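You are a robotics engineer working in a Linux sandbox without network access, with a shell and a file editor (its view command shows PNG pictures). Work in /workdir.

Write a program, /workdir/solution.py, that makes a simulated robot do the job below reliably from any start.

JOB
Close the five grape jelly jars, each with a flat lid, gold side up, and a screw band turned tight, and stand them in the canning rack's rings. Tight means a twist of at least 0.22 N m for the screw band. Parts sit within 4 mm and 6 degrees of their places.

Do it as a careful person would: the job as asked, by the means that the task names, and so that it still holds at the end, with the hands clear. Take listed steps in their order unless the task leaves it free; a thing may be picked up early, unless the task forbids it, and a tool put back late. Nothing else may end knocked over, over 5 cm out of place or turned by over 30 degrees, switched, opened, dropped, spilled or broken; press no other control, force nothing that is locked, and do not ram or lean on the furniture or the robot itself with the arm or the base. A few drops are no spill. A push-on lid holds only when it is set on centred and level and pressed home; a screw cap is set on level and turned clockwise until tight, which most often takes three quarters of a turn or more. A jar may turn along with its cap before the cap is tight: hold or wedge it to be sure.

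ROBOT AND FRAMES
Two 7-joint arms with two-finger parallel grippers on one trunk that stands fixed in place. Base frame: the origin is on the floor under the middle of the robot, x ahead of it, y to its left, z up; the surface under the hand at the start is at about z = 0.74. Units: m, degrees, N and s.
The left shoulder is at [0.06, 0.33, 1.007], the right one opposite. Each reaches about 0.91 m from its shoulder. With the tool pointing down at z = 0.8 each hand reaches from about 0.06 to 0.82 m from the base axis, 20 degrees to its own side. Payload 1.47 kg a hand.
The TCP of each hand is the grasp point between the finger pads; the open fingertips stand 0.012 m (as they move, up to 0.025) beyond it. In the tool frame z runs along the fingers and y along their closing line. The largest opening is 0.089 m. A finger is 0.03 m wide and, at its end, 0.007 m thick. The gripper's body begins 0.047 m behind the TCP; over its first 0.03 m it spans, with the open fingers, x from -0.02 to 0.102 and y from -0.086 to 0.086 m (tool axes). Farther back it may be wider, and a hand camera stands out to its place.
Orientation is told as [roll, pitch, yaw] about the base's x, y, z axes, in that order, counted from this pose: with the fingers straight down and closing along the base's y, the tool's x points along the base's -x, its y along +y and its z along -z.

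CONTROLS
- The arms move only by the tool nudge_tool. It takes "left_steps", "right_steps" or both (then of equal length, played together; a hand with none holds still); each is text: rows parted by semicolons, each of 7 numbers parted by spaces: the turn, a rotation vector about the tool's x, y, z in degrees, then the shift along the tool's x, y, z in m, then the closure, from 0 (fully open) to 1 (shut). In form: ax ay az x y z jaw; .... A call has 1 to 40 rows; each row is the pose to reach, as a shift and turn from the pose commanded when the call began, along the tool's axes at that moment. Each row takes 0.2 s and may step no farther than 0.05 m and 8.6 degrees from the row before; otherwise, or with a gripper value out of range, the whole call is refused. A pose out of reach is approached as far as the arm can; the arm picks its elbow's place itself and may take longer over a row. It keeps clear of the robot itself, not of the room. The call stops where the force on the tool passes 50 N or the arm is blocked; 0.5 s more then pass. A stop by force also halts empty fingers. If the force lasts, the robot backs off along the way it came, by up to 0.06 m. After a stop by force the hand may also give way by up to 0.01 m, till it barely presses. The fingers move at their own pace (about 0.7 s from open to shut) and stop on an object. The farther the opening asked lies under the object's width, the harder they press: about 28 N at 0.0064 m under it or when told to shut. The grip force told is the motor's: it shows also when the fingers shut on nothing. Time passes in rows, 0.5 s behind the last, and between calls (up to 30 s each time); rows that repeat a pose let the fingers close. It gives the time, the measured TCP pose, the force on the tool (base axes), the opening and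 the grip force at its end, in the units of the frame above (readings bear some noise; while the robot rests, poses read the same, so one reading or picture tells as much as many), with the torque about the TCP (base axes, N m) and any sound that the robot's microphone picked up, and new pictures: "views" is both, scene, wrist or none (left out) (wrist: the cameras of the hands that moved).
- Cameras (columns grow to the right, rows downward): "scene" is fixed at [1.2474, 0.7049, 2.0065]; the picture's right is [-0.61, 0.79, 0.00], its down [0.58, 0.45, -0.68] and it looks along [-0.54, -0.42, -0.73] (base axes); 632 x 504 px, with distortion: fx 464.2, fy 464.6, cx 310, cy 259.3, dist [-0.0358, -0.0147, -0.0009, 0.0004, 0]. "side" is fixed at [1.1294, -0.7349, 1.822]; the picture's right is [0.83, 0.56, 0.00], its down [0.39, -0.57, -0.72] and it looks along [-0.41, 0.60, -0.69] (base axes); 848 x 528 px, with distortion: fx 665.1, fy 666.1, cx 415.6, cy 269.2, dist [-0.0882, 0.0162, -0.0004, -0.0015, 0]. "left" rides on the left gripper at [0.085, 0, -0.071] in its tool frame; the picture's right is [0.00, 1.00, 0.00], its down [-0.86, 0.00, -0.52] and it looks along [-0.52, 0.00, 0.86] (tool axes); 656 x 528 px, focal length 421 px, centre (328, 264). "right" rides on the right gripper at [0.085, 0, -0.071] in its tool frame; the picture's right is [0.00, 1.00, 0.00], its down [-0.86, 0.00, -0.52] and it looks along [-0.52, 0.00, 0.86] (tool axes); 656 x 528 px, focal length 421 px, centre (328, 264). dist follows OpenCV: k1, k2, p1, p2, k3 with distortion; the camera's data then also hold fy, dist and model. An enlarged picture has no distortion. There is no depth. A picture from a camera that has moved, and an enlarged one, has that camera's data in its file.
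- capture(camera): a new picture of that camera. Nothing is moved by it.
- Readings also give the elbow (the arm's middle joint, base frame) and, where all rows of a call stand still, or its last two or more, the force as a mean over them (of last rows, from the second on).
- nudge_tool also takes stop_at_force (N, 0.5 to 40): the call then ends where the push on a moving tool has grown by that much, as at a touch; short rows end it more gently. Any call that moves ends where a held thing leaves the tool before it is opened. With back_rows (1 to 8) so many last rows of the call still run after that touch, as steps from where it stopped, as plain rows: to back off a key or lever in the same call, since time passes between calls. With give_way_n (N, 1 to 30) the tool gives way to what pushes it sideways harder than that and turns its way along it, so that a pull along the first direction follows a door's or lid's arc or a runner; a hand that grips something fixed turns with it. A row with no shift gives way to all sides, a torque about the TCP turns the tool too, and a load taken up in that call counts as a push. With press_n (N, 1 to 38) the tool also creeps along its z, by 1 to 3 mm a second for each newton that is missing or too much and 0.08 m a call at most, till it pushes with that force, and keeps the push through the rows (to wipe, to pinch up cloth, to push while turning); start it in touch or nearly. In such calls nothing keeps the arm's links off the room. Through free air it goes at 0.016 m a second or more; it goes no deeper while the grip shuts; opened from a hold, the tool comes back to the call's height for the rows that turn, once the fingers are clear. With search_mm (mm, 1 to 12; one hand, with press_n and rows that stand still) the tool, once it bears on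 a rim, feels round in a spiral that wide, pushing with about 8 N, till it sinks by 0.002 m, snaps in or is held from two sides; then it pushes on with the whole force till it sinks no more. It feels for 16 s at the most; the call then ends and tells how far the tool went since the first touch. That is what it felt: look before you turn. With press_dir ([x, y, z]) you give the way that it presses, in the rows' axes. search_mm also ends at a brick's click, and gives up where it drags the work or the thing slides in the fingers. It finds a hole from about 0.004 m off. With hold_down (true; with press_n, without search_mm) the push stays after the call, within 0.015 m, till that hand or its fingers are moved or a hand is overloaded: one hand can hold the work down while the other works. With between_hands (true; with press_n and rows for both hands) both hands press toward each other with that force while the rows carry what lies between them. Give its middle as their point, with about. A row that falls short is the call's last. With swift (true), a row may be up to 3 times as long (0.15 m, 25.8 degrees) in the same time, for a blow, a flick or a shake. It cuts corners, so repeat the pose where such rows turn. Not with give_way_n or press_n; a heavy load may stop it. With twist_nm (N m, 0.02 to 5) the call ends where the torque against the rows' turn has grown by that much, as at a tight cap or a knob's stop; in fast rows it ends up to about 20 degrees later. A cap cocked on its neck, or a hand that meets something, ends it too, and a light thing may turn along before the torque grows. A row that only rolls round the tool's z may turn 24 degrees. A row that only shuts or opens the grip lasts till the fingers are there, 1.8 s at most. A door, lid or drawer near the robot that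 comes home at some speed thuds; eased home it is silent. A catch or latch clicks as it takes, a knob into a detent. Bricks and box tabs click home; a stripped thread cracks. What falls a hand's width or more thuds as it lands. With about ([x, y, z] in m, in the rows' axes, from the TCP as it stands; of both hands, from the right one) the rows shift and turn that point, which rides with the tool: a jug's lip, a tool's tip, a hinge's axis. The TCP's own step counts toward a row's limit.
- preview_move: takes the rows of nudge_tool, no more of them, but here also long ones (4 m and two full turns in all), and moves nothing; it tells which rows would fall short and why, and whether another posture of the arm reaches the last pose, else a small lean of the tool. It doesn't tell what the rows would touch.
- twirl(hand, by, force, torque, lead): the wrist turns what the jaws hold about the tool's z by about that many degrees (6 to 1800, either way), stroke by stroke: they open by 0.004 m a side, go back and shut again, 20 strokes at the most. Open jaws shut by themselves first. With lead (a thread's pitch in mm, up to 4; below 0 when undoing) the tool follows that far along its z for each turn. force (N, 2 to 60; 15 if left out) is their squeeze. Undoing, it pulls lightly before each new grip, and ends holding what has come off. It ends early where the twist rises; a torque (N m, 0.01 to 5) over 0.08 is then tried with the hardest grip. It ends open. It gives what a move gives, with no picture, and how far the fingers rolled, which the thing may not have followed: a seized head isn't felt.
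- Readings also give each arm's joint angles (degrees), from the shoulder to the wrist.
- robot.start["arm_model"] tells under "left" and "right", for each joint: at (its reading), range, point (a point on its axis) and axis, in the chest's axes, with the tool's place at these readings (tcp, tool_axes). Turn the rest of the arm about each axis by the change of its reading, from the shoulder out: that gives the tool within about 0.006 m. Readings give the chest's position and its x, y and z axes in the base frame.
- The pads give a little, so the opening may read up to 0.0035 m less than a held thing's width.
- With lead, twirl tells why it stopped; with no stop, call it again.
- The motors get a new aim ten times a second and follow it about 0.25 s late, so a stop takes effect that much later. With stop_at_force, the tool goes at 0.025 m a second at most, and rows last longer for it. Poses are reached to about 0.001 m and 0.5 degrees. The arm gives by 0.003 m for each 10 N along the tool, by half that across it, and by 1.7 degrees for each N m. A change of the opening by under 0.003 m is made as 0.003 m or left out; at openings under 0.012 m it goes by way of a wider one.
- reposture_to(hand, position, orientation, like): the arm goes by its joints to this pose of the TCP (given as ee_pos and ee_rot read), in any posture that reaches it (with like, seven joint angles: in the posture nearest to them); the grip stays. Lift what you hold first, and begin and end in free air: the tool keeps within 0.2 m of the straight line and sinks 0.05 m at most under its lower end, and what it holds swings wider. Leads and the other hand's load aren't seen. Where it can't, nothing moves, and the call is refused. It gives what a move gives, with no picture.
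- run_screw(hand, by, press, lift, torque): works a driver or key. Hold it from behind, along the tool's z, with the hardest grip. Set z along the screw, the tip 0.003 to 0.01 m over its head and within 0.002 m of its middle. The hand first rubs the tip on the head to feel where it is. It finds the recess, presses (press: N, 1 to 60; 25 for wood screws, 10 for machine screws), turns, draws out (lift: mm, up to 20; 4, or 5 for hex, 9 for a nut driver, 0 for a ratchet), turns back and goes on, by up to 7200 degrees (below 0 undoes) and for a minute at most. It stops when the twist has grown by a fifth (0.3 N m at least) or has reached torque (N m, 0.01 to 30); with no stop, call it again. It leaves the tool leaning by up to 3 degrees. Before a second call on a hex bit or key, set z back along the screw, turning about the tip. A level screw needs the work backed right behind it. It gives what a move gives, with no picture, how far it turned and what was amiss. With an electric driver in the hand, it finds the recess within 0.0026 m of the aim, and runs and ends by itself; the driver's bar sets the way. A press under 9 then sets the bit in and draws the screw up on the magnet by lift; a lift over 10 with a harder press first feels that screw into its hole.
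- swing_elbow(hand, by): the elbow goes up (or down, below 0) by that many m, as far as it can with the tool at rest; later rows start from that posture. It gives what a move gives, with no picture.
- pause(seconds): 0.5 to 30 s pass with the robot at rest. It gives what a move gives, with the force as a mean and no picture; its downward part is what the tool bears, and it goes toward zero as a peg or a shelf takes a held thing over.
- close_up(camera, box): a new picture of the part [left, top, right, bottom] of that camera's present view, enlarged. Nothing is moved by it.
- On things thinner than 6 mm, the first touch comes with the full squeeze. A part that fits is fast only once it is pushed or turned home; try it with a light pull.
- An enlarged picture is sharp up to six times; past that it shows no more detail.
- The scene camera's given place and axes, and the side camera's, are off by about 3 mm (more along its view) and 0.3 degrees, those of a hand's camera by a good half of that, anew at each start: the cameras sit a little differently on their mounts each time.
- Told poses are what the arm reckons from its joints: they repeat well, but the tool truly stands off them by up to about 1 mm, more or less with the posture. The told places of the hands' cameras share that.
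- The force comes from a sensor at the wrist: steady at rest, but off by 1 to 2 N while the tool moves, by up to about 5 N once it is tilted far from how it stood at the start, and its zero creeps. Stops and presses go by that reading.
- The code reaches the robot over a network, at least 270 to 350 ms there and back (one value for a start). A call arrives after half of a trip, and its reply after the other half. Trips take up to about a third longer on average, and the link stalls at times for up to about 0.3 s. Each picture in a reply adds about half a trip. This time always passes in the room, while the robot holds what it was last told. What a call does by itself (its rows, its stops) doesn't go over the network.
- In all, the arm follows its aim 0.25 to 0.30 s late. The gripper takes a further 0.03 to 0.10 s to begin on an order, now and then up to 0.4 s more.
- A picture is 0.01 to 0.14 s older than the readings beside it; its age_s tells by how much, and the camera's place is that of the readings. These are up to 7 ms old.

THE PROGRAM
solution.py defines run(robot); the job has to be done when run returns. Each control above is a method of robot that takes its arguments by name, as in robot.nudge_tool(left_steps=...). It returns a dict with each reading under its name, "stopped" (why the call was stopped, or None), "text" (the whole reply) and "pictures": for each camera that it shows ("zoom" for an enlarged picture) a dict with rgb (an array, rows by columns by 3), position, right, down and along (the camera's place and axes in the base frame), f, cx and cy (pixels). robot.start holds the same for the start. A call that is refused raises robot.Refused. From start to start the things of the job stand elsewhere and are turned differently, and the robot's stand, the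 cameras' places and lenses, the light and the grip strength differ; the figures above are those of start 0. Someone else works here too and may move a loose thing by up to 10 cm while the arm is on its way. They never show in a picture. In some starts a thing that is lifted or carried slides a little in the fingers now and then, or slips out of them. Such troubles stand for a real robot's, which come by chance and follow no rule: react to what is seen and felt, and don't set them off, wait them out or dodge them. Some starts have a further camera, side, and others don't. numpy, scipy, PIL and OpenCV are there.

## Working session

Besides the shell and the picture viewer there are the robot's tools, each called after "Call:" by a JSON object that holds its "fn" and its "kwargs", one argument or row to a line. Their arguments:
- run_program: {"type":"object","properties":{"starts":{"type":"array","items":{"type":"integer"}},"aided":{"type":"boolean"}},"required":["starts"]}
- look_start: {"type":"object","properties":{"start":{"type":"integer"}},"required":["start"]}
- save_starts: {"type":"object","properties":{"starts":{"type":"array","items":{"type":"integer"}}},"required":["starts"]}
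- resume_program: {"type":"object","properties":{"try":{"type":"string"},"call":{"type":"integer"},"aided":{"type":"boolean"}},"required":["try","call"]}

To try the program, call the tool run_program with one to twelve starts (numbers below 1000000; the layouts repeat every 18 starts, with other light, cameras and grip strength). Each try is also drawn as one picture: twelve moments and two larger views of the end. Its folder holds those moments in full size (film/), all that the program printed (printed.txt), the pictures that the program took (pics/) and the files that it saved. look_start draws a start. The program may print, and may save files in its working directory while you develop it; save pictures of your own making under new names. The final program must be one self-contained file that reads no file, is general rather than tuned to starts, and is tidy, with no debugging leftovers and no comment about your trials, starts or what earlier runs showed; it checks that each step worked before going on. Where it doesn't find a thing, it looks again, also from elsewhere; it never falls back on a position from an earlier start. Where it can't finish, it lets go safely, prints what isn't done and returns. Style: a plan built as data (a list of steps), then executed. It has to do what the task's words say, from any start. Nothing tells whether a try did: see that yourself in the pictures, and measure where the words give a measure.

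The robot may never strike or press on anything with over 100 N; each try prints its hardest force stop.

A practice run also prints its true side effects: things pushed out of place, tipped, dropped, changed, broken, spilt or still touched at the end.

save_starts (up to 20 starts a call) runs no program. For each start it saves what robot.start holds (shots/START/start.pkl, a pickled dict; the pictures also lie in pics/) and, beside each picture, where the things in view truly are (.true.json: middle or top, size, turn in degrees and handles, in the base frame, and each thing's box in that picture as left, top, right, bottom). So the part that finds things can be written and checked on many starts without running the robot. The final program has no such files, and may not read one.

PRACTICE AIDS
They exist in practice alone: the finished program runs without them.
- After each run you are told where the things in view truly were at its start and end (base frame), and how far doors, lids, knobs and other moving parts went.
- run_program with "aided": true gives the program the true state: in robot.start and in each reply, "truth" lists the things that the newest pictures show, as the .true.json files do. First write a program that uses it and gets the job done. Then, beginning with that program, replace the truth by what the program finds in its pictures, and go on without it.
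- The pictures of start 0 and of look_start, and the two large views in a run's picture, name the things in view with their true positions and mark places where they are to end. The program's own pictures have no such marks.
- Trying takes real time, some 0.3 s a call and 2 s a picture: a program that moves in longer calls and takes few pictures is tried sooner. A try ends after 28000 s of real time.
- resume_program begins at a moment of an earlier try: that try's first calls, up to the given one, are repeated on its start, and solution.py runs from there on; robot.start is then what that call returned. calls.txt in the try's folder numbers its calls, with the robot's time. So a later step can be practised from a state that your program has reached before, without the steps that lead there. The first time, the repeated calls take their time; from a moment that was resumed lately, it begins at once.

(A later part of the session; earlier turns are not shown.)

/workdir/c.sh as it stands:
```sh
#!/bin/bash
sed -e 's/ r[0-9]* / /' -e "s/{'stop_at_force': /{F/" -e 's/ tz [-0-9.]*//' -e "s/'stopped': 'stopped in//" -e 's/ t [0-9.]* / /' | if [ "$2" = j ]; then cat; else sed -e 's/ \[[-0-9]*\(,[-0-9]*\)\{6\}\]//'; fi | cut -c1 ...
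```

View /workdir/start0/pics/000_side.png

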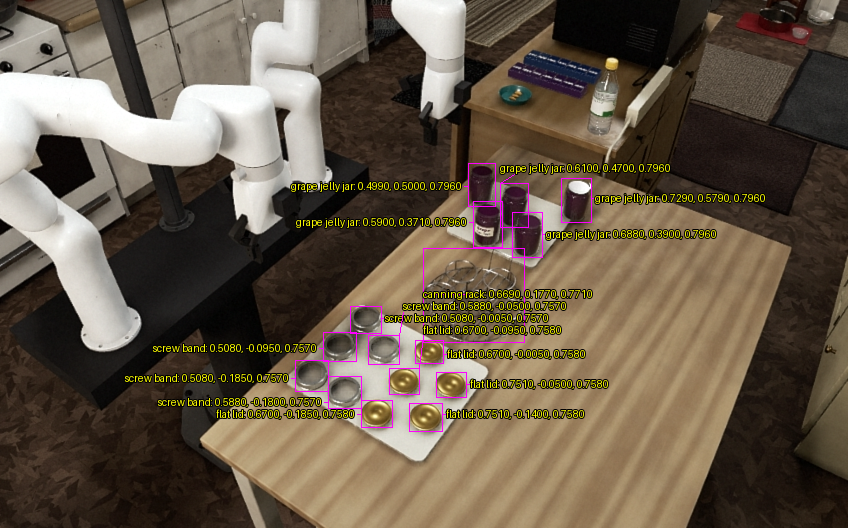

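```bash
cd /workdir && sed -n 52,126p runs/020_start8/log.txt | ./c.sh 175; echo; sed -n 80,120p runs/020_start10/log.txt | ./c.sh 160
```

```text
   fit 44 jar [0.4749 0.3019 0.8433] tilt 0.6 score 0.78 moved [ 0.9 -1.1 -0.7] ERR [ 0.4 -0.2 -0.7] 0
45 nudge l 3  [0.4745,0.3014,0.875] [-0.1,0.1,175.9] [0.0,0.2,0.1] w 0.078 0.0 
46 nudge l 14 {F6} [0.4747,0.3021,0.814] [-0.1,0.1,176.4] [-0.1,0.2,0.0] w 0.078 0.0 
47 nudge l 1  [0.4747,0.302,0.8139] [0.0,0.1,176.4] [0.7,-0.1,0.2] w 0.0623 25.8 
48 nudge l 3  [0.475,0.3024,0.8283] [0.0,0.1,176.4] [-0.1,0.1,-4.2] w 0.0623 25.8 
49 nudge l 5  [0.4578,0.2486,0.8289] [-0.1,0.1,168.3] [0.0,0.1,-3.9] w 0.0623 25.7 
   FAULT drop from [0.458 0.249 0.858]
50 nudge l 1  [0.4579,0.2485,0.8289] [-0.1,0.1,168.3] [-0.2,-0.7,0.2] w 0.0738 0.7 
   TRUTH after drop [(' jar', [0.458, 0.245, 0.795], 4)]
53 nudge l 7  [0.4358,0.1771,0.8382] [0.3,0.3,158.0] [-0.2,-0.1,-0.1] w 0.0612 25.4 
54 nudge l 5 {F5} [0.4356,0.1776,0.8371] [0.1,0.2,158.0] [0.0,0.3,-3.9] w 0.0609 24.0 { row 2 (left hand): the force on the tool changed by as much as was asked; the commanded
!!!! TROUBLE 54 something is in the way of setting a part down
== RECOVER call 54 stage 0
55 nudge l 10  [0.4754,0.3017,0.8458] [0.0,0.1,176.0] [-0.4,-0.9,-0.4] w 0.0595 21.0 
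56 nudge l 1  [0.4753,0.3016,0.8457] [0.0,0.2,176.0] [-0.4,-0.4,-0.5] w 0.0595 21.2 
!!!! TROUBLE 56 something slipped in the left hand
57 nudge l 1  [0.4754,0.3016,0.8449] [0.0,0.2,176.0] [-0.1,-0.1,0.1] w 0.0731 0.5 
58 nudge l 8  [0.4754,0.301,0.9705] [0.0,0.2,176.0] [0.0,0.2,-0.1] w 0.0731 0.0 
59 repos l 1  [0.4195,0.4311,1.0196] [-0.1,10.0,-179.8] [-0.2,0.0,-0.3] w 0.0731 0.1 
60 nudge 1  [0.4201,-0.4297,1.0203] [0.1,10.0,-179.9] [0.1,-0.2,0.1] w 0.0889 0.0 r1 
61 repos 1  [0.4201,-0.4297,1.0202] [0.1,10.0,-179.9] [0.2,-0.2,0.0] w 0.0889 0.0 r2 
62 nudge l 1  [0.4203,0.4301,1.0201] [0.0,10.1,-179.9] [0.0,-0.1,-0.1] w 0.0889 0.0 
63 repos l 1  [0.5349,0.0972,0.9901] [-0.2,31.0,179.8] [-0.2,0.4,-0.1] w 0.0889 0.1 
   rack 64 [0.5933 0.0971 0.739 ] 1.4 score 0.81 moved [-1.7 -0.4  2.4] ERR [ 0.3 -0.9 -1. ] 0.4
65 repos l 1  [0.42,0.4302,1.0195] [0.0,10.0,-180.0] [0.0,0.1,-0.1] w 0.0889 0.2 
   recovered stage 0 None
== bring jar 1 to the work place call 65 real 223 in calls 187
66 repos l 1  [0.5803,0.4302,1.1703] [-0.3,30.9,179.7] [-0.1,0.0,0.1] w 0.0889 0.1 
68 repos l 1  [0.5192,0.2994,1.1698] [-0.1,31.0,179.7] [0.0,0.0,-0.3] w 0.0889 0.1 
   survey 69 ('jar', [(650, 315), (589, 407), (481, 472), (680, 494), (473, 277)])
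70 repos l 1  [0.4226,0.0965,1.0796] [0.0,31.1,179.9] [-0.1,-0.1,0.0] w 0.0889 0.0 
72 nudge l 15  [0.4731,0.2775,0.9043] [0.3,0.1,142.9] [0.0,0.3,0.1] w 0.0889 0.0 
   fit 73 jar [0.4715 0.2748 0.8393] tilt 15.7 score 0.75 moved [-1.5 -2.2 -4.7] ERR [ 0.8 -0.6 -0.9] 16
74 nudge l 6  [0.4732,0.2831,0.8832] [-14.6,-6.3,142.8] [0.1,0.0,0.1] w 0.078 0.0 
75 nudge l 16 {F6} [0.474,0.2821,0.8588] [-14.4,-6.3,143.4] [-0.3,0.5,1.8] w 0.078 0.3 { row 8 (left hand): the force on the tool changed by as much as was asked; the commande
!!!! TROUBLE 75 the fingers came down on something
== RECOVER call 75 stage 0
76 nudge l 1  [0.4741,0.2822,0.8589] [-14.5,-6.3,143.3] [0.1,0.5,-0.2] w 0.0889 0.0 
77 nudge l 7  [0.4735,0.2821,0.9696] [-14.5,-6.3,143.3] [-0.1,0.2,-0.5] w 0.0889 0.1 
78 repos l 1  [0.4199,0.4302,1.0201] [0.2,10.2,-179.8] [0.4,-0.1,-0.1] w 0.0889 0.1 
79 nudge 1  [0.4199,-0.4299,1.0203] [0.1,10.0,-180.0] [0.1,-0.3,0.0] w 0.0889 0.0 r1 
80 repos 1  [0.42,-0.43,1.0202] [0.1,10.0,-180.0] [0.2,-0.2,0.0] w 0.0889 0.0 r1 
81 repos l 1  [0.5328,0.0967,0.9895] [-0.2,30.8,179.9] [0.0,0.0,0.0] w 0.0889 0.1 
   rack 82 [0.5932 0.0972 0.7389] 1.3 score 0.82 moved [-0.1  0.2 -0.1] ERR [ 0.2 -0.8 -1.1] 0.3
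83 repos l 1  [0.4201,0.4304,1.0197] [0.1,10.0,-179.8] [0.1,0.3,-0.1] w 0.0889 0.1 
   recovered stage 0 None
== bring jar 1 to the work place call 83 real 264 in calls 228
84 repos l 1  [0.5803,0.4296,1.1697] [0.1,30.8,179.8] [-0.1,0.0,-0.4] w 0.0889 0.0 
   survey 85 ('jar', [(475, 283), (651, 315), (590, 407), (481, 473), (681, 494)])
86 repos l 1  [0.4225,0.0964,1.0793] [0.2,30.9,-179.9] [0.1,-0.1,0.1] w 0.0889 0.0 
88 nudge l 12  [0.4766,0.2845,0.9049] [0.0,0.3,-156.5] [0.0,0.0,0.0] w 0.0889 0.0 
   fit 89 jar [0.4716 0.2752 0.8398] tilt 16.6 score 0.76 moved [-3.4 -7.8 -4.2] ERR [ 0.8  0.5 -0.2] 16
90 nudge l 6  [0.4722,0.283,0.8843] [-13.7,9.7,-158.5] [0.1,0.1,0.3] w 0.078 0.1 
91 nudge l 16 {F6} [0.4746,0.2826,0.8586] [-13.4,9.8,-159.1] [-0.2,-0.3,2.2] w 0.078 0.5 { row 8 (left hand): the force on the tool changed by as much as was asked; the comman
!!!! TROUBLE 91 the fingers came down on something
== RECOVER call 91 stage 0
92 nudge l 1  [0.4734,0.2841,0.8576] [-13.9,9.5,-158.7] [0.0,0.5,0.2] w 0.0889 0.0 
93 nudge l 7  [0.4731,0.2844,0.9707] [-13.9,9.6,-158.7] [0.0,0.2,-0.1] w 0.0889 0.2 
94 repos l 1  [0.4198,0.4303,1.0201] [0.1,10.2,-180.0] [-0.3,0.3,0.0] w 0.0889 0.1 
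95 nudge 1  [0.4201,-0.4299,1.0202] [0.1,10.0,-179.9] [0.1,-0.3,0.2] w 0.0889 0.2 r1 
96 repos 1  [0.4201,-0.4299,1.0202] [0.1,10.0,-179.9] [0.2,-0.2,0.2] w 0.0889 0.2 r1 
97 repos l 1  [0.5333,0.0967,0.9897] [-0.1,31.0,180.0] [-0.1,0.1,-0.1] w 0.0889 0.1 
   rack 98 [0.5932 0.0973 0.7387] 1.4 score 0.82 moved [ 0.   0.1 -0.2] ERR [ 0.2 -0.7 -1.3] 0.4
99 repos l 1  [0.4204,0.4304,1.0194] [-0.2,10.1,179.9] [-0.1,0.0,-0.2] w 0.0889 0.2 
   recovered stage 0 None
== bring jar 1 to the work place call 99 real 300 in calls 263
100 repos l 1  [0.5793,0.4306,1.1702] [0.1,31.0,-179.7] [-0.2,0.4,-0.1] w 0.0889 0.1 
   survey 101 ('jar', [(474, 283), (650, 315), (588, 408), (480, 471), (680, 494)])
102 repos l 1  [0.4237,0.0979,1.08] [0.2,31.0,-179.9] [-0.1,0.2,-0.1] w 0.0889 0.0 
104 nudge l 19  [0.474,0.283,0.905] [-0.3,-0.2,113.4] [-0.1,0.3,0.1] w 0.0889 0.2 
   fit 105 jar [0.4715 0.2745 0.8399] tilt 15.2 score 0.74 moved [-2.5 -8.5 -4.1] ERR [ 0.4 -1.3 -0.4] 16
106 nudge l 6  [0.4735,0.2822,0.8817] [-8.8,-12.4,113.4] [0.1,0.3,-0.1] w 0.078 0.0 
107 nudge l 16 {F6} [0.4733,0.282,0.8108] [-8.8,-12.4,113.4] [0.3,0.2,-0.2] w 0.078 0.1 
108 nudge l 1  [0.4733,0.2822,0.811] [-8.8,-12.2,113.4] [0.2,0.6,0.0] w 0.0612 25.8 
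109 nudge l 3  [0.4731,0.2814,0.8265] [-8.8,-12.2,113.4] [0.0,0.3,-3.7] w 0.0612 26.2 

71 nudge 6  [0.4881,0.121,0.8727] [0.6,0.4,-88.3] [-0.1,-0.7,-0.2] w 0.0596 18.0 r5 
72 nudge 2  [0.4868,0.1206,0.8661] [0.2,-0.2,-88.8] [-0.1,-0.9,-0.2] w 0.0596 18.1 r3 
73 nudge 2  [0.4867,0.1209,0.866] [-0.3,-0.3,-88.8] [-0.2,-0.7,-0.2] w 0.0596 18.2 r4 
74 nudge 2  [0.4876,0.1211,0.865] [0.2,-0.2,-88.8] [0.0,-0.7,-0.3] w 0.0596 18.6 r3 
   FAULT miss
75 nudge 2  [0.4939,0.1243,0.866] [0.2,-0.2,-88.8] [-0.1,-0.7,-0.3] w 0.0596 17.8 r3 
76 nudge 7 {F3.0} [0.4935,0.1242,0.8574] [0.2,-0.2,-88.3] [-0.1,-0.7,-0.5] w 0.0596 18.2 r5 
77 nudge 1  [0.4931,0.1238,0.8571] [0.1,0.0,-88.3] [-0.1,-0.7,-0.4] w 0.0732 0.0 r2 
78 nudge 5  [0.4926,0.1236,0.9175] [0.1,0.0,-88.3] [-0.1,-0.7,-0.6] w 0.0732 0.0 r2 
   fit 79 lid [0.4933 0.1249 0.8382] tilt 4.9 score 0.76 moved [5.6 5.  0.2] ERR [-0.6 -0.  -0.8] 5
== centre the lid of jar 1 call 79 real 287 in calls 251
80 nudge 19  [0.488,0.1203,0.8693] [0.2,-0.2,-178.6] [-0.2,-0.6,-0.1] w 0.082 0.0 r5 
81 nudge 5 {F6} [0.4878,0.12,0.8503] [-0.4,0.3,-178.5] [-0.1,-0.8,-0.3] w 0.082 0.0 r2 
82 nudge 1  [0.488,0.1204,0.8505] [-0.4,0.3,-178.5] [0.5,0.0,-0.2] w 0.0624 16.6 r15 
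83 nudge 1  [0.4879,0.12,0.8505] [-0.4,0.3,-178.5] [0.1,-0.6,0.2] w 0.076 0.1 r4 
84 nudge 20  [0.4877,0.1197,0.8699] [-0.2,-0.1,-88.7] [-0.3,-0.8,0.0] w 0.082 0.1 r5 
85 nudge 5 {F6} [0.4873,0.1197,0.8501] [0.2,-0.2,-88.2] [-0.3,-0.7,0.2] w 0.082 0.1 r2 
86 nudge 1  [0.4881,0.1202,0.8506] [0.3,-0.2,-88.3] [0.3,-2.1,0.3] w 0.0596 17.1 r4 
87 nudge 1  [0.4881,0.1202,0.8492] [0.3,-0.2,-88.2] [-0.2,-0.6,0.0] w 0.0736 0.2 r3 
88 nudge 4  [0.4878,0.1197,0.9005] [0.3,-0.2,-88.2] [-0.1,-0.8,-0.2] w 0.0736 0.0 r2 
   fit 89 lid [0.4878 0.1237 0.8367] tilt 1.0 score 0.68 moved [ 0.2  3.7 -1.3] ERR [-0.2 -1.3 -2.3] 4
== set a band on jar 1 call 89 real 331 in calls 295
90 nudge 28  [0.5048,-0.0546,0.8246] [0.2,-0.3,131.5] [-0.3,-0.8,0.0] w 0.0888 0.0 r11 
   fit 91 band [ 0.5086 -0.055   0.7642] tilt 0.3 score 0.82 moved [ 2.6  0.  -1.3] ERR [ 0.5  0.  -1.3] 0
92 nudge 3  [0.5092,-0.0554,0.7961] [-0.1,-0.1,131.5] [-0.2,-0.8,0.2] w 0.0797 0.1 r4 
93 nudge 6 {F6} [0.509,-0.0543,0.7714] [-0.1,-0.1,131.5] [-0.3,-0.8,0.0] w 0.0797 0.1 r3 
94 nudge 1  [0.508,-0.0546,0.7717] [0.0,0.1,131.5] [-0.3,-0.8,0.0] w 0.0648 28.0 r3 
95 nudge 3  [0.5084,-0.0537,0.7865] [0.0,0.1,131.5] [-0.2,-0.7,-0.2] w 0.0648 27.5 r2 
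96 nudge 31  [0.4894,0.0749,0.9129] [-0.1,0.1,-88.4] [-0.2,-1.0,-0.4] w 0.0648 28.4 r12 
   fit 97 band [0.4893 0.076  0.9054] tilt 0.4 score 0.77 moved [-0.   0.4  0. ] ERR [-0.6 -0.  -1.1] 0
   lvl 98 lid [0.4876 0.1242 0.8374] tilt 1.0 score 0.74 moved [-0.2  0.5 -0.6] ERR [-0.4 -0.8 -1.6] 4
99 nudge 5  [0.4873,0.1231,0.8778] [0.0,0.0,-88.3] [-0.3,-1.0,-0.3] w 0.0648 27.8 r4 
100 nudge 3  [0.4873,0.1228,0.8667] [-0.1,0.1,-88.4] [-0.1,-0.9,-0.1] w 0.0648 28.3 r2 
101 nudge 2  [0.4884,0.1234,0.8671] [0.0,0.1,-88.4] [-0.1,-0.9,-0.2] w 0.0648 28.0 r2 
102 nudge 2  [0.4872,0.123,0.8671] [0.4,0.1,-87.9] [0.0,-1.0,-0.3] w 0.0648 27.7 r2 
103 nudge 2  [0.4882,0.1233,0.8669] [-0.1,0.1,-88.4] [0.0,-0.9,-0.2] w 0.0648 27.7 r3 
104 nudge 11 {F5} [0.4881,0.1229,0.8563] [-0.1,0.0,-88.4] [0.0,-0.9,0.4] w 0.0648 26.8 r6 { row 11 (right hand): the force on the tool changed by as much as was
105 nudge 1  [0.4872,0.123,0.8562] [-0.1,0.0,-88.4] [-0.2,-1.0,-0.1] w 0.0788 0.1 r2 
106 nudge 4  [0.4878,0.1225,0.9168] [-0.1,0.1,-88.4] [-0.2,-1.0,-0.4] w 0.0788 0.1 r1 
   fit 107 band [0.4862 0.1302 0.8331] tilt 11.0 score 0.42 moved [ -1.4   6.  -13.4] ERR [  2.3 -11.1 -13.3] 52
!!!! TROUBLE 107 the band does not sit on the neck
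```

```bash
cd /workdir && for r in $(grep -l -E "TROUBLE.*(slip|stopped)" runs/01[5-9]*/log.txt); do echo $r; grep -B5 -A6 -E "TROUBLE.*(slip|stopped)" $r | ./c.sh 230; done | head -70
```

```text
runs/018_start13/log.txt
   fit 185 lid [0.6704 0.0439 0.7595] tilt 0.3 score 0.77 moved [ 0.4  0.9 -0.5] ERR [-0.6 -1.1 -0.5] 0
186 nudge 16  [0.6705,0.0442,0.7933] [0.1,9.8,-88.3] [0.1,-0.6,0.3] w 0.0737 0.1 r7 
187 nudge 5 {F6} [0.6705,0.0441,0.7745] [-0.3,10.2,-88.9] [-0.1,-0.9,0.1] w 0.0737 0.1 r2 
188 nudge 1  [0.6704,0.0441,0.7746] [-0.3,10.2,-88.9] [-0.3,-1.0,0.3] w 0.0597 6.7 r4 
189 nudge 3  [0.67,0.0441,0.7901] [-0.3,10.2,-88.9] [-0.1,-0.9,0.0] w 0.0597 5.8 r5 
!!!! TROUBLE 189 something slipped out of the right hand
== RECOVER call 189 stage 1
190 nudge l 1  [0.4199,0.4302,1.0199] [0.0,10.0,-179.8] [-0.2,0.2,0.6] w 0.0889 0.1 
191 repos l 1  [0.42,0.4301,1.0199] [0.0,10.0,-179.8] [-0.2,0.3,0.5] w 0.0889 0.1 
192 nudge 1  [0.6699,0.0443,0.7901] [-0.3,10.2,-88.9] [0.0,-0.9,0.0] w 0.0737 0.0 r3 
193 nudge 10  [0.6675,0.0435,0.969] [-0.2,10.1,-88.8] [-0.1,-1.2,0.3] w 0.0737 0.1 r4 
194 repos 1  [0.4199,-0.4302,1.0197] [0.3,10.0,180.0] [0.3,-0.1,0.0] w 0.0737 0.1 r4 
--
229 nudge 3  [0.6691,0.0448,0.7944] [0.0,10.2,-118.4] [0.0,-0.7,0.3] w 0.0737 0.2 r3 
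230 nudge 6 {F6} [0.6694,0.0433,0.7744] [0.0,9.7,-118.4] [-0.2,-0.7,0.2] w 0.0737 0.1 r3 
231 nudge 1  [0.6695,0.0435,0.7739] [0.0,9.7,-118.5] [0.1,-0.6,0.1] w 0.0589 6.4 r3 
232 nudge 3  [0.6695,0.0438,0.7887] [0.0,9.8,-118.4] [0.0,-0.7,-0.1] w 0.0589 6.1 r4 
233 nudge 17  [0.4935,0.1408,0.902] [0.0,9.8,-84.0] [-0.2,-0.7,0.1] w 0.0589 6.0 r10 
!!!! TROUBLE 233 something slipped out of the right hand
== RECOVER call 233 stage 1
234 nudge l 1  [0.4196,0.4298,1.0197] [0.1,10.2,-180.0] [-0.3,0.2,0.3] w 0.0889 0.2 
235 repos l 1  [0.4196,0.4298,1.0197] [0.1,10.2,-180.0] [-0.3,0.0,0.5] w 0.0889 0.1 
236 nudge 1  [0.4936,0.1405,0.902] [0.0,9.8,-84.1] [-0.1,-0.8,0.1] w 0.0733 0.0 r3 {'heard': 'thud'}
237 nudge 5  [0.4928,0.1406,0.9702] [0.0,9.8,-84.0] [-0.3,-1.0,0.0] w 0.0733 0.0 r3 
238 repos 1  [0.4195,-0.4306,1.0203] [-0.2,10.2,179.7] [0.2,-0.2,0.0] w 0.0733 0.0 r4 
runs/019_start4/log.txt
   fit 551 jar [0.8119 0.5099 0.838 ] tilt 10.8 score 0.81 moved [ 4.9  0.9 -6. ] ERR [ 2.  -0.6 -2.1] 13
552 nudge l 3  [0.8069,0.509,0.874] [-0.7,19.1,-166.9] [0.2,0.9,0.2] w 0.0775 0.2 
553 nudge l 14 {F6} [0.8074,0.509,0.812] [-0.7,19.1,-166.9] [0.3,0.8,0.0] w 0.0775 0.0 
554 nudge l 1  [0.8073,0.5095,0.8124] [-0.7,19.1,-166.9] [0.0,1.3,0.1] w 0.0637 22.6 
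555 nudge l 3  [0.8084,0.5088,0.832] [-0.7,19.4,-166.9] [0.5,1.2,0.5] w 0.0639 0.1 
!!!! TROUBLE 555 something slipped out of the left hand
== RECOVER call 555 stage 0
556 nudge l 1  [0.8086,0.5084,0.83] [-0.6,19.4,-166.9] [0.2,1.1,0.1] w 0.078 0.0 
557 nudge l 9  [0.8074,0.509,0.9677] [-0.6,19.4,-166.8] [0.3,0.9,-0.1] w 0.078 0.1 
558 repos l 1  [0.4198,0.4302,1.02] [0.1,10.1,-180.0] [0.3,0.9,0.1] w 0.078 0.1 
559 nudge 1  [0.4302,-0.3001,1.0203] [0.1,-0.1,-170.0] [0.3,0.1,0.2] w 0.0888 0.0 r1 
560 repos 1  [0.4201,-0.4309,1.02] [-0.3,10.3,179.8] [0.0,-0.2,0.5] w 0.0888 0.0 r2 
```

```bash
cd /workdir && grep -l TROUBLE runs/01[5-9]*/log.txt; grep -h TROUBLE runs/01[5-9]*/log.txt | cut -c1-150; grep -rn -h -o -E "'stopped': '[^']*" runs/01[5-9]*/log.txt runs/020*/log.txt | sed -e 's/^[0-9]*://' -e 's/row [0-9]*/row N/' | cut -c1-130 | sort | uniq -c
```

```text
runs/018_start13/log.txt
runs/019_start11/log.txt
runs/019_start12/log.txt
runs/019_start4/log.txt
runs/019_start5/log.txt
!!!! TROUBLE 62 the fingers did not close on the part
!!!! TROUBLE 104 the fingers did not close on the part
!!!! TROUBLE 146 the fingers did not close on the part
!!!! TROUBLE 189 something slipped out of the right hand
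!!!! TROUBLE 233 something slipped out of the right hand
!!!! TROUBLE 276 the fingers came down on something
!!!! TROUBLE 87 the right fingers did not close on their part
!!!! TROUBLE 44 a part is not where it was seen
!!!! TROUBLE 555 something slipped out of the left hand
!!!! TROUBLE 332 the right fingers did not close on their part
    196 'stopped': 'stopped in row N (left hand): the force on the tool changed by as much as was asked; the commanded pose now l
     11 'stopped': 'stopped in row N (left hand): the force on the tool changed by as much as was asked; the commanded pose now li
     94 'stopped': 'stopped in row N (left hand): the torque grew by the amount asked; the commanded pose is now the measured one
     16 'stopped': 'stopped in row N (right hand): the force on the tool changed by as much as was asked; the commanded pose now 
      7 'stopped': 'stopped in row N (right hand): the force on the tool changed by as much as was asked; the commanded pose now l
      2 'stopped': 'stopped in row N (right hand): the held thing left the tool; the commanded pose is now the measured one
```

```bash
cd /workdir && grep -B7 -A5 "held thing left" runs/01[5-9]*/log.txt runs/020*/log.txt | sed -e 's#runs/##' -e 's#/log.txt##' | ./c.sh 200; grep -l "w 0.058[0-9] 2" runs/01[5-9]*/log.txt | head; grep -B4 -A4 -E "nudge l.* w 0.058[0-9] 2" runs/018_start*/log.txt runs/019*/log.txt runs/016*/log.txt runs/017*/log.txt| sed -e 's#runs/##' -e 's#/log.txt##' | ./c.sh 170 | head -24
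```

```text
020_start16-   fit 250 jar [0.4413 0.1299 0.8552] tilt 11.5 score 0.3 moved [ 6.3 -5.1 17.5] ERR [-3.5  6.2 20.2] 0
020_start16-251 nudge l 4  [0.4343,0.1341,0.9702] [0.4,9.8,152.7] [-0.1,-0.6,-0.8] w 0.0885 0.0 
020_start16-252 repos l 1  [0.4195,0.4303,1.0205] [0.0,10.3,-179.9] [-0.1,-0.2,-0.6] w 0.0885 0.0 
020_start16-   recovered stage 2 Fit(top=array([0.43513885, 0.1339452 , 0.836     ]), axis=array([0., 0., 1.]), score=0.0)
020_start16-== centre the lid of jar 2 call 252 real 915 in calls 832
020_start16-253 nudge 18  [0.435,0.1349,0.8707] [0.0,0.0,-173.8] [-0.3,0.8,0.3] w 0.0821 0.1 r5 
020_start16-254 nudge 6 {F6} [0.4348,0.1341,0.8507] [0.0,0.0,-173.8] [-0.2,0.3,2.3] w 0.0825 0.7 r3 
020_start16:255 nudge 1  [0.435,0.1354,0.8571] [0.3,0.4,-173.7] [0.1,1.4,1.8] w 0.0581 0.3 r4 { row 1 (right hand): the held thing left the tool; the commanded pose is now the measured one', '(right h
020_start16:256 nudge 1  [0.4362,0.1357,0.8576] [0.0,0.8,-174.0] [-0.1,1.5,2.5] w 0.0536 0.0 r4 { row 1 (right hand): the held thing left the tool; the commanded pose is now the measured one', '(right
020_start16-257 nudge 1  [0.4361,0.1361,0.8598] [0.1,0.9,-174.1] [-1.2,0.4,7.6] w 0.0433 0.7 r3 
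020_start16-!!!! TROUBLE 257 the right fingers did not close on their part
020_start16-== RECOVER call 257 stage 2
020_start16-258 nudge l 1  [0.4201,0.4299,1.0203] [0.0,10.3,-179.9] [-0.5,-0.3,-0.5] w 0.0885 0.0 
020_start16-259 repos l 1  [0.4201,0.4299,1.0203] [0.0,10.3,-179.9] [-0.5,-0.2,-0.5] w 0.0885 0.1 
runs/019_start13/log.txt
runs/019_start3/log.txtgrep: runs/016*/log.txt: No such file or directory
```

```bash
cd /workdir && grep -B4 -A5 -E "nudge l.* w 0.058[0-9] 2" runs/019_start3/log.txt runs/019_start13/log.txt | sed -e 's#runs/##' -e 's#/log.txt##' | ./c.sh 170 | head -24; echo; grep -E "^==|TROUBLE|FAULT|TRUTH|recovered" runs/020_start16/log.txt | cut -c1-200 | tail -22
```

```text
!!!! TROUBLE 229 the lid does not lie on the jar
== RECOVER call 229 stage 1
   recovered stage 2 Fit(top=array([0.43513885, 0.1339452 , 0.836     ]), axis=array([0., 0., 1.]), score=0.0)
== centre the lid of jar 2 call 252 real 915 in calls 832
!!!! TROUBLE 257 the right fingers did not close on their part
== RECOVER call 257 stage 2
== RECOVER call 280 stage 2
   recovered stage 2 Fit(top=array([0.43792586, 0.11033105, 0.836     ]), axis=array([0., 0., 1.]), score=0.0)
   recovered stage 2 Fit(top=array([0.43792586, 0.11033105, 0.836     ]), axis=array([0., 0., 1.]), score=0.0)
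== centre the lid of jar 2 call 293 real 1037 in calls 946
!!!! TROUBLE 300 the right fingers did not close on their part
== RECOVER call 300 stage 2
   recovered stage 2 Fit(top=array([0.434926  , 0.11187821, 0.836     ]), axis=array([0., 0., 1.]), score=0.0)
== centre the lid of jar 2 call 312 real 1113 in calls 1019
!!!! TROUBLE 319 the right fingers did not close on their part
== RECOVER call 319 stage 2
   recovered stage 2 Fit(top=array([0.43365595, 0.11154971, 0.836     ]), axis=array([0., 0., 1.]), score=0.0)
== centre the lid of jar 2 call 331 real 1173 in calls 1076
== set a band on jar 2 call 341 real 1200 in calls 1102
== tighten the band of jar 2 call 361 real 1267 in calls 1164
== stand jar 2 in the rack call 401 real 1569 in calls 1461
== take the hands clear call 420 real 1654 in calls 1541
```

```bash
cd /workdir && for r in 019_start3 019_start13; do grep -E "nudge l.* w 0.058[0-9] 2|w 0.058[0-9] 2" runs/$r/log.txt | ./c.sh 150 | head -3; done; for r in runs/020*; do grep -H -E "TROUBLE.*slip" $r/log.txt | cut -c1-120; done; grep -B5 -A8 -E "TROUBLE.*slip" runs/020_start3/log.txt runs/020_start2/log.txt runs/020_start14/log.txt runs/020_start13/log.txt -h | ./c.sh 160 | head -40; grep END runs/020_start16/log.txt | cut -c1-80 | head -20
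```

```text
204 nudge 1  [0.4839,0.1178,0.8503] [-0.1,0.3,-178.4] [0.8,0.9,0.0] w 0.0588 20.2 r4 
466 nudge 1  [0.4843,0.1166,0.8505] [-0.1,0.0,-88.2] [0.5,0.7,-0.4] w 0.0588 20.6 r4 
63 nudge 1  [0.6701,0.044,0.7739] [0.0,10.0,-118.5] [-0.2,-0.5,0.3] w 0.0589 20.7 r10 
64 nudge 3  [0.6694,0.0436,0.789] [0.0,10.0,-118.5] [0.0,-0.3,-0.1] w 0.0589 20.5 r6 
65 nudge 17  [0.4922,0.1412,0.9017] [0.0,10.1,-83.7] [-0.1,-0.9,-0.1] w 0.0589 20.5 r11 
runs/020_start0/log.txt:!!!! TROUBLE 72 something slipped in the right hand
runs/020_start0/log.txt:!!!! TROUBLE 244 something slipped in the right hand
runs/020_start1/log.txt:!!!! TROUBLE 97 something slipped in the right hand
runs/020_start1/log.txt:!!!! TROUBLE 258 something slipped in the right hand
runs/020_start13/log.txt:!!!! TROUBLE 74 something slipped in the right hand
runs/020_start14/log.txt:!!!! TROUBLE 89 something slipped in the left hand
runs/020_start16/log.txt:!!!! TROUBLE 161 something slipped in the left hand
runs/020_start8/log.txt:!!!! TROUBLE 56 something slipped in the left hand
85 nudge l 14 {F6} [0.4729,0.0413,0.8077] [0.0,-0.3,145.1] [0.2,0.3,0.1] w 0.0776 0.1 
86 nudge l 1  [0.473,0.0411,0.808] [0.0,-0.2,145.1] [0.1,0.5,0.4] w 0.0621 27.5 
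87 nudge l 3  [0.4727,0.0415,0.8228] [0.0,-0.2,145.1] [0.1,0.3,-4.0] w 0.0621 26.9 
88 nudge l 12  [0.4726,0.0644,0.8384] [-0.1,0.0,-162.8] [0.9,0.6,2.1] w 0.0589 27.0 
89 nudge l 1  [0.4727,0.0643,0.8384] [-0.1,0.0,-162.8] [1.1,0.3,2.0] w 0.0589 26.3 
!!!! TROUBLE 89 something slipped in the left hand
== RECOVER call 89 stage 2
90 nudge l 1  [0.4723,0.0645,0.8379] [-0.1,0.0,-162.8] [0.2,0.4,0.1] w 0.0723 0.0 
91 nudge l 8  [0.4724,0.0644,0.97] [-0.1,0.1,-162.8] [0.4,0.3,-0.1] w 0.0723 0.2 
92 repos l 1  [0.4196,0.43,1.0199] [-0.1,9.9,180.0] [0.3,0.4,0.1] w 0.0723 0.0 
93 nudge 1  [0.4199,-0.4297,1.0204] [0.0,9.9,179.9] [0.0,0.4,0.3] w 0.0872 0.1 r1 
94 repos 1  [0.4199,-0.4297,1.0204] [0.0,9.9,179.9] [0.1,0.4,0.3] w 0.0872 0.0 r1 
95 nudge l 1  [0.4203,0.429,1.0199] [-0.1,9.9,180.0] [0.4,0.4,0.3] w 0.0888 0.1 
96 repos l 1  [0.5423,0.1473,0.99] [-0.2,30.8,180.0] [0.2,0.5,0.1] w 0.0888 0.1 
--
   FAULT drop from [0.492 0.138 0.887]
70 nudge 1  [0.4914,0.1382,0.9014] [-0.1,10.2,-83.9] [-0.2,-0.8,0.1] w 0.0707 0.0 r3 {'heard': 'thud'}
   TRUTH after drop [(' lid', [0.47, 0.079, 0.75], 20), (' jar', [0.484, 0.198, 0.788], 0), ('band', [0.53, 0.11, 0.753], 8), ('band', [0.517, -0.183, 0.755], 1
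73 nudge 4  [0.4894,0.1381,0.9013] [0.3,10.6,-83.9] [-0.3,-0.8,0.2] w 0.0528 0.0 r2 
74 nudge 1  [0.4895,0.1381,0.9012] [0.3,10.6,-83.9] [-0.2,-1.0,0.0] w 0.0528 0.0 r2 
!!!! TROUBLE 74 something slipped in the right hand
== RECOVER call 74 stage 1
75 nudge l 1  [0.4201,0.4298,1.0202] [0.1,10.0,180.0] [0.1,-0.2,-0.4] w 0.0889 0.2 
76 repos l 1  [0.4201,0.4298,1.0202] [0.1,10.0,180.0] [0.1,-0.2,-0.4] w 0.0889 0.0 
77 nudge 1  [0.4894,0.1381,0.9012] [0.3,10.6,-83.9] [0.0,-0.8,-0.1] w 0.0669 0.0 r2 
78 nudge 5  [0.4901,0.1384,0.9707] [0.3,10.6,-83.9] [-0.6,-0.6,0.3] w 0.0669 0.1 r3 
79 repos 1  [0.4191,-0.4311,1.0196] [-0.3,10.0,179.9] [0.2,-0.4,0.1] w 0.0669 0.0 r4 
80 repos l 1  [0.672,0.2366,0.99] [-0.1,30.8,180.0] [-0.2,0.1,-0.3] w 0.0889 0.1 
   rack 81 [0.7328 0.2354 0.7392] 81.7 score 0.78 moved [ 0.3 -0.3 -0.1] ERR [-0.2  0.4 -0.8] 0.7
END canning rack [0.605, 0.175, 0.771] -91.0 0
END grape jelly jar [0.482, 0.55, 0.796] -104.0 0
END flat lid [0.679, 0.174, 0.841] -43.0 0
END grape jelly jar [0.678, 0.174, 0.793] -105.0 0
END flat lid [0.63, 0.245, 0.841] -49.0 0
END grape jelly jar [0.56, 0.47, 0.796] -90.0 0
END flat lid [0.62, -0.185, 0.758] -90.0 0
END grape jelly jar [0.638, 0.55, 0.796] -70.0 0
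END flat lid [0.701, -0.05, 0.758] -90.0 0
END grape jelly jar [0.63, 0.246, 0.793] 93.0 0
END flat lid [0.701, -0.14, 0.758] -90.0 0
END screw band [0.678, 0.174, 0.836] -95.0 0
END screw band [0.458, -0.095, 0.757] -90.0 0
END screw band [0.502, -0.222, 0.757] -174.0 0
END screw band [0.63, 0.246, 0.836] -78.0 0
END screw band [0.538, -0.14, 0.757] -90.0 0
```

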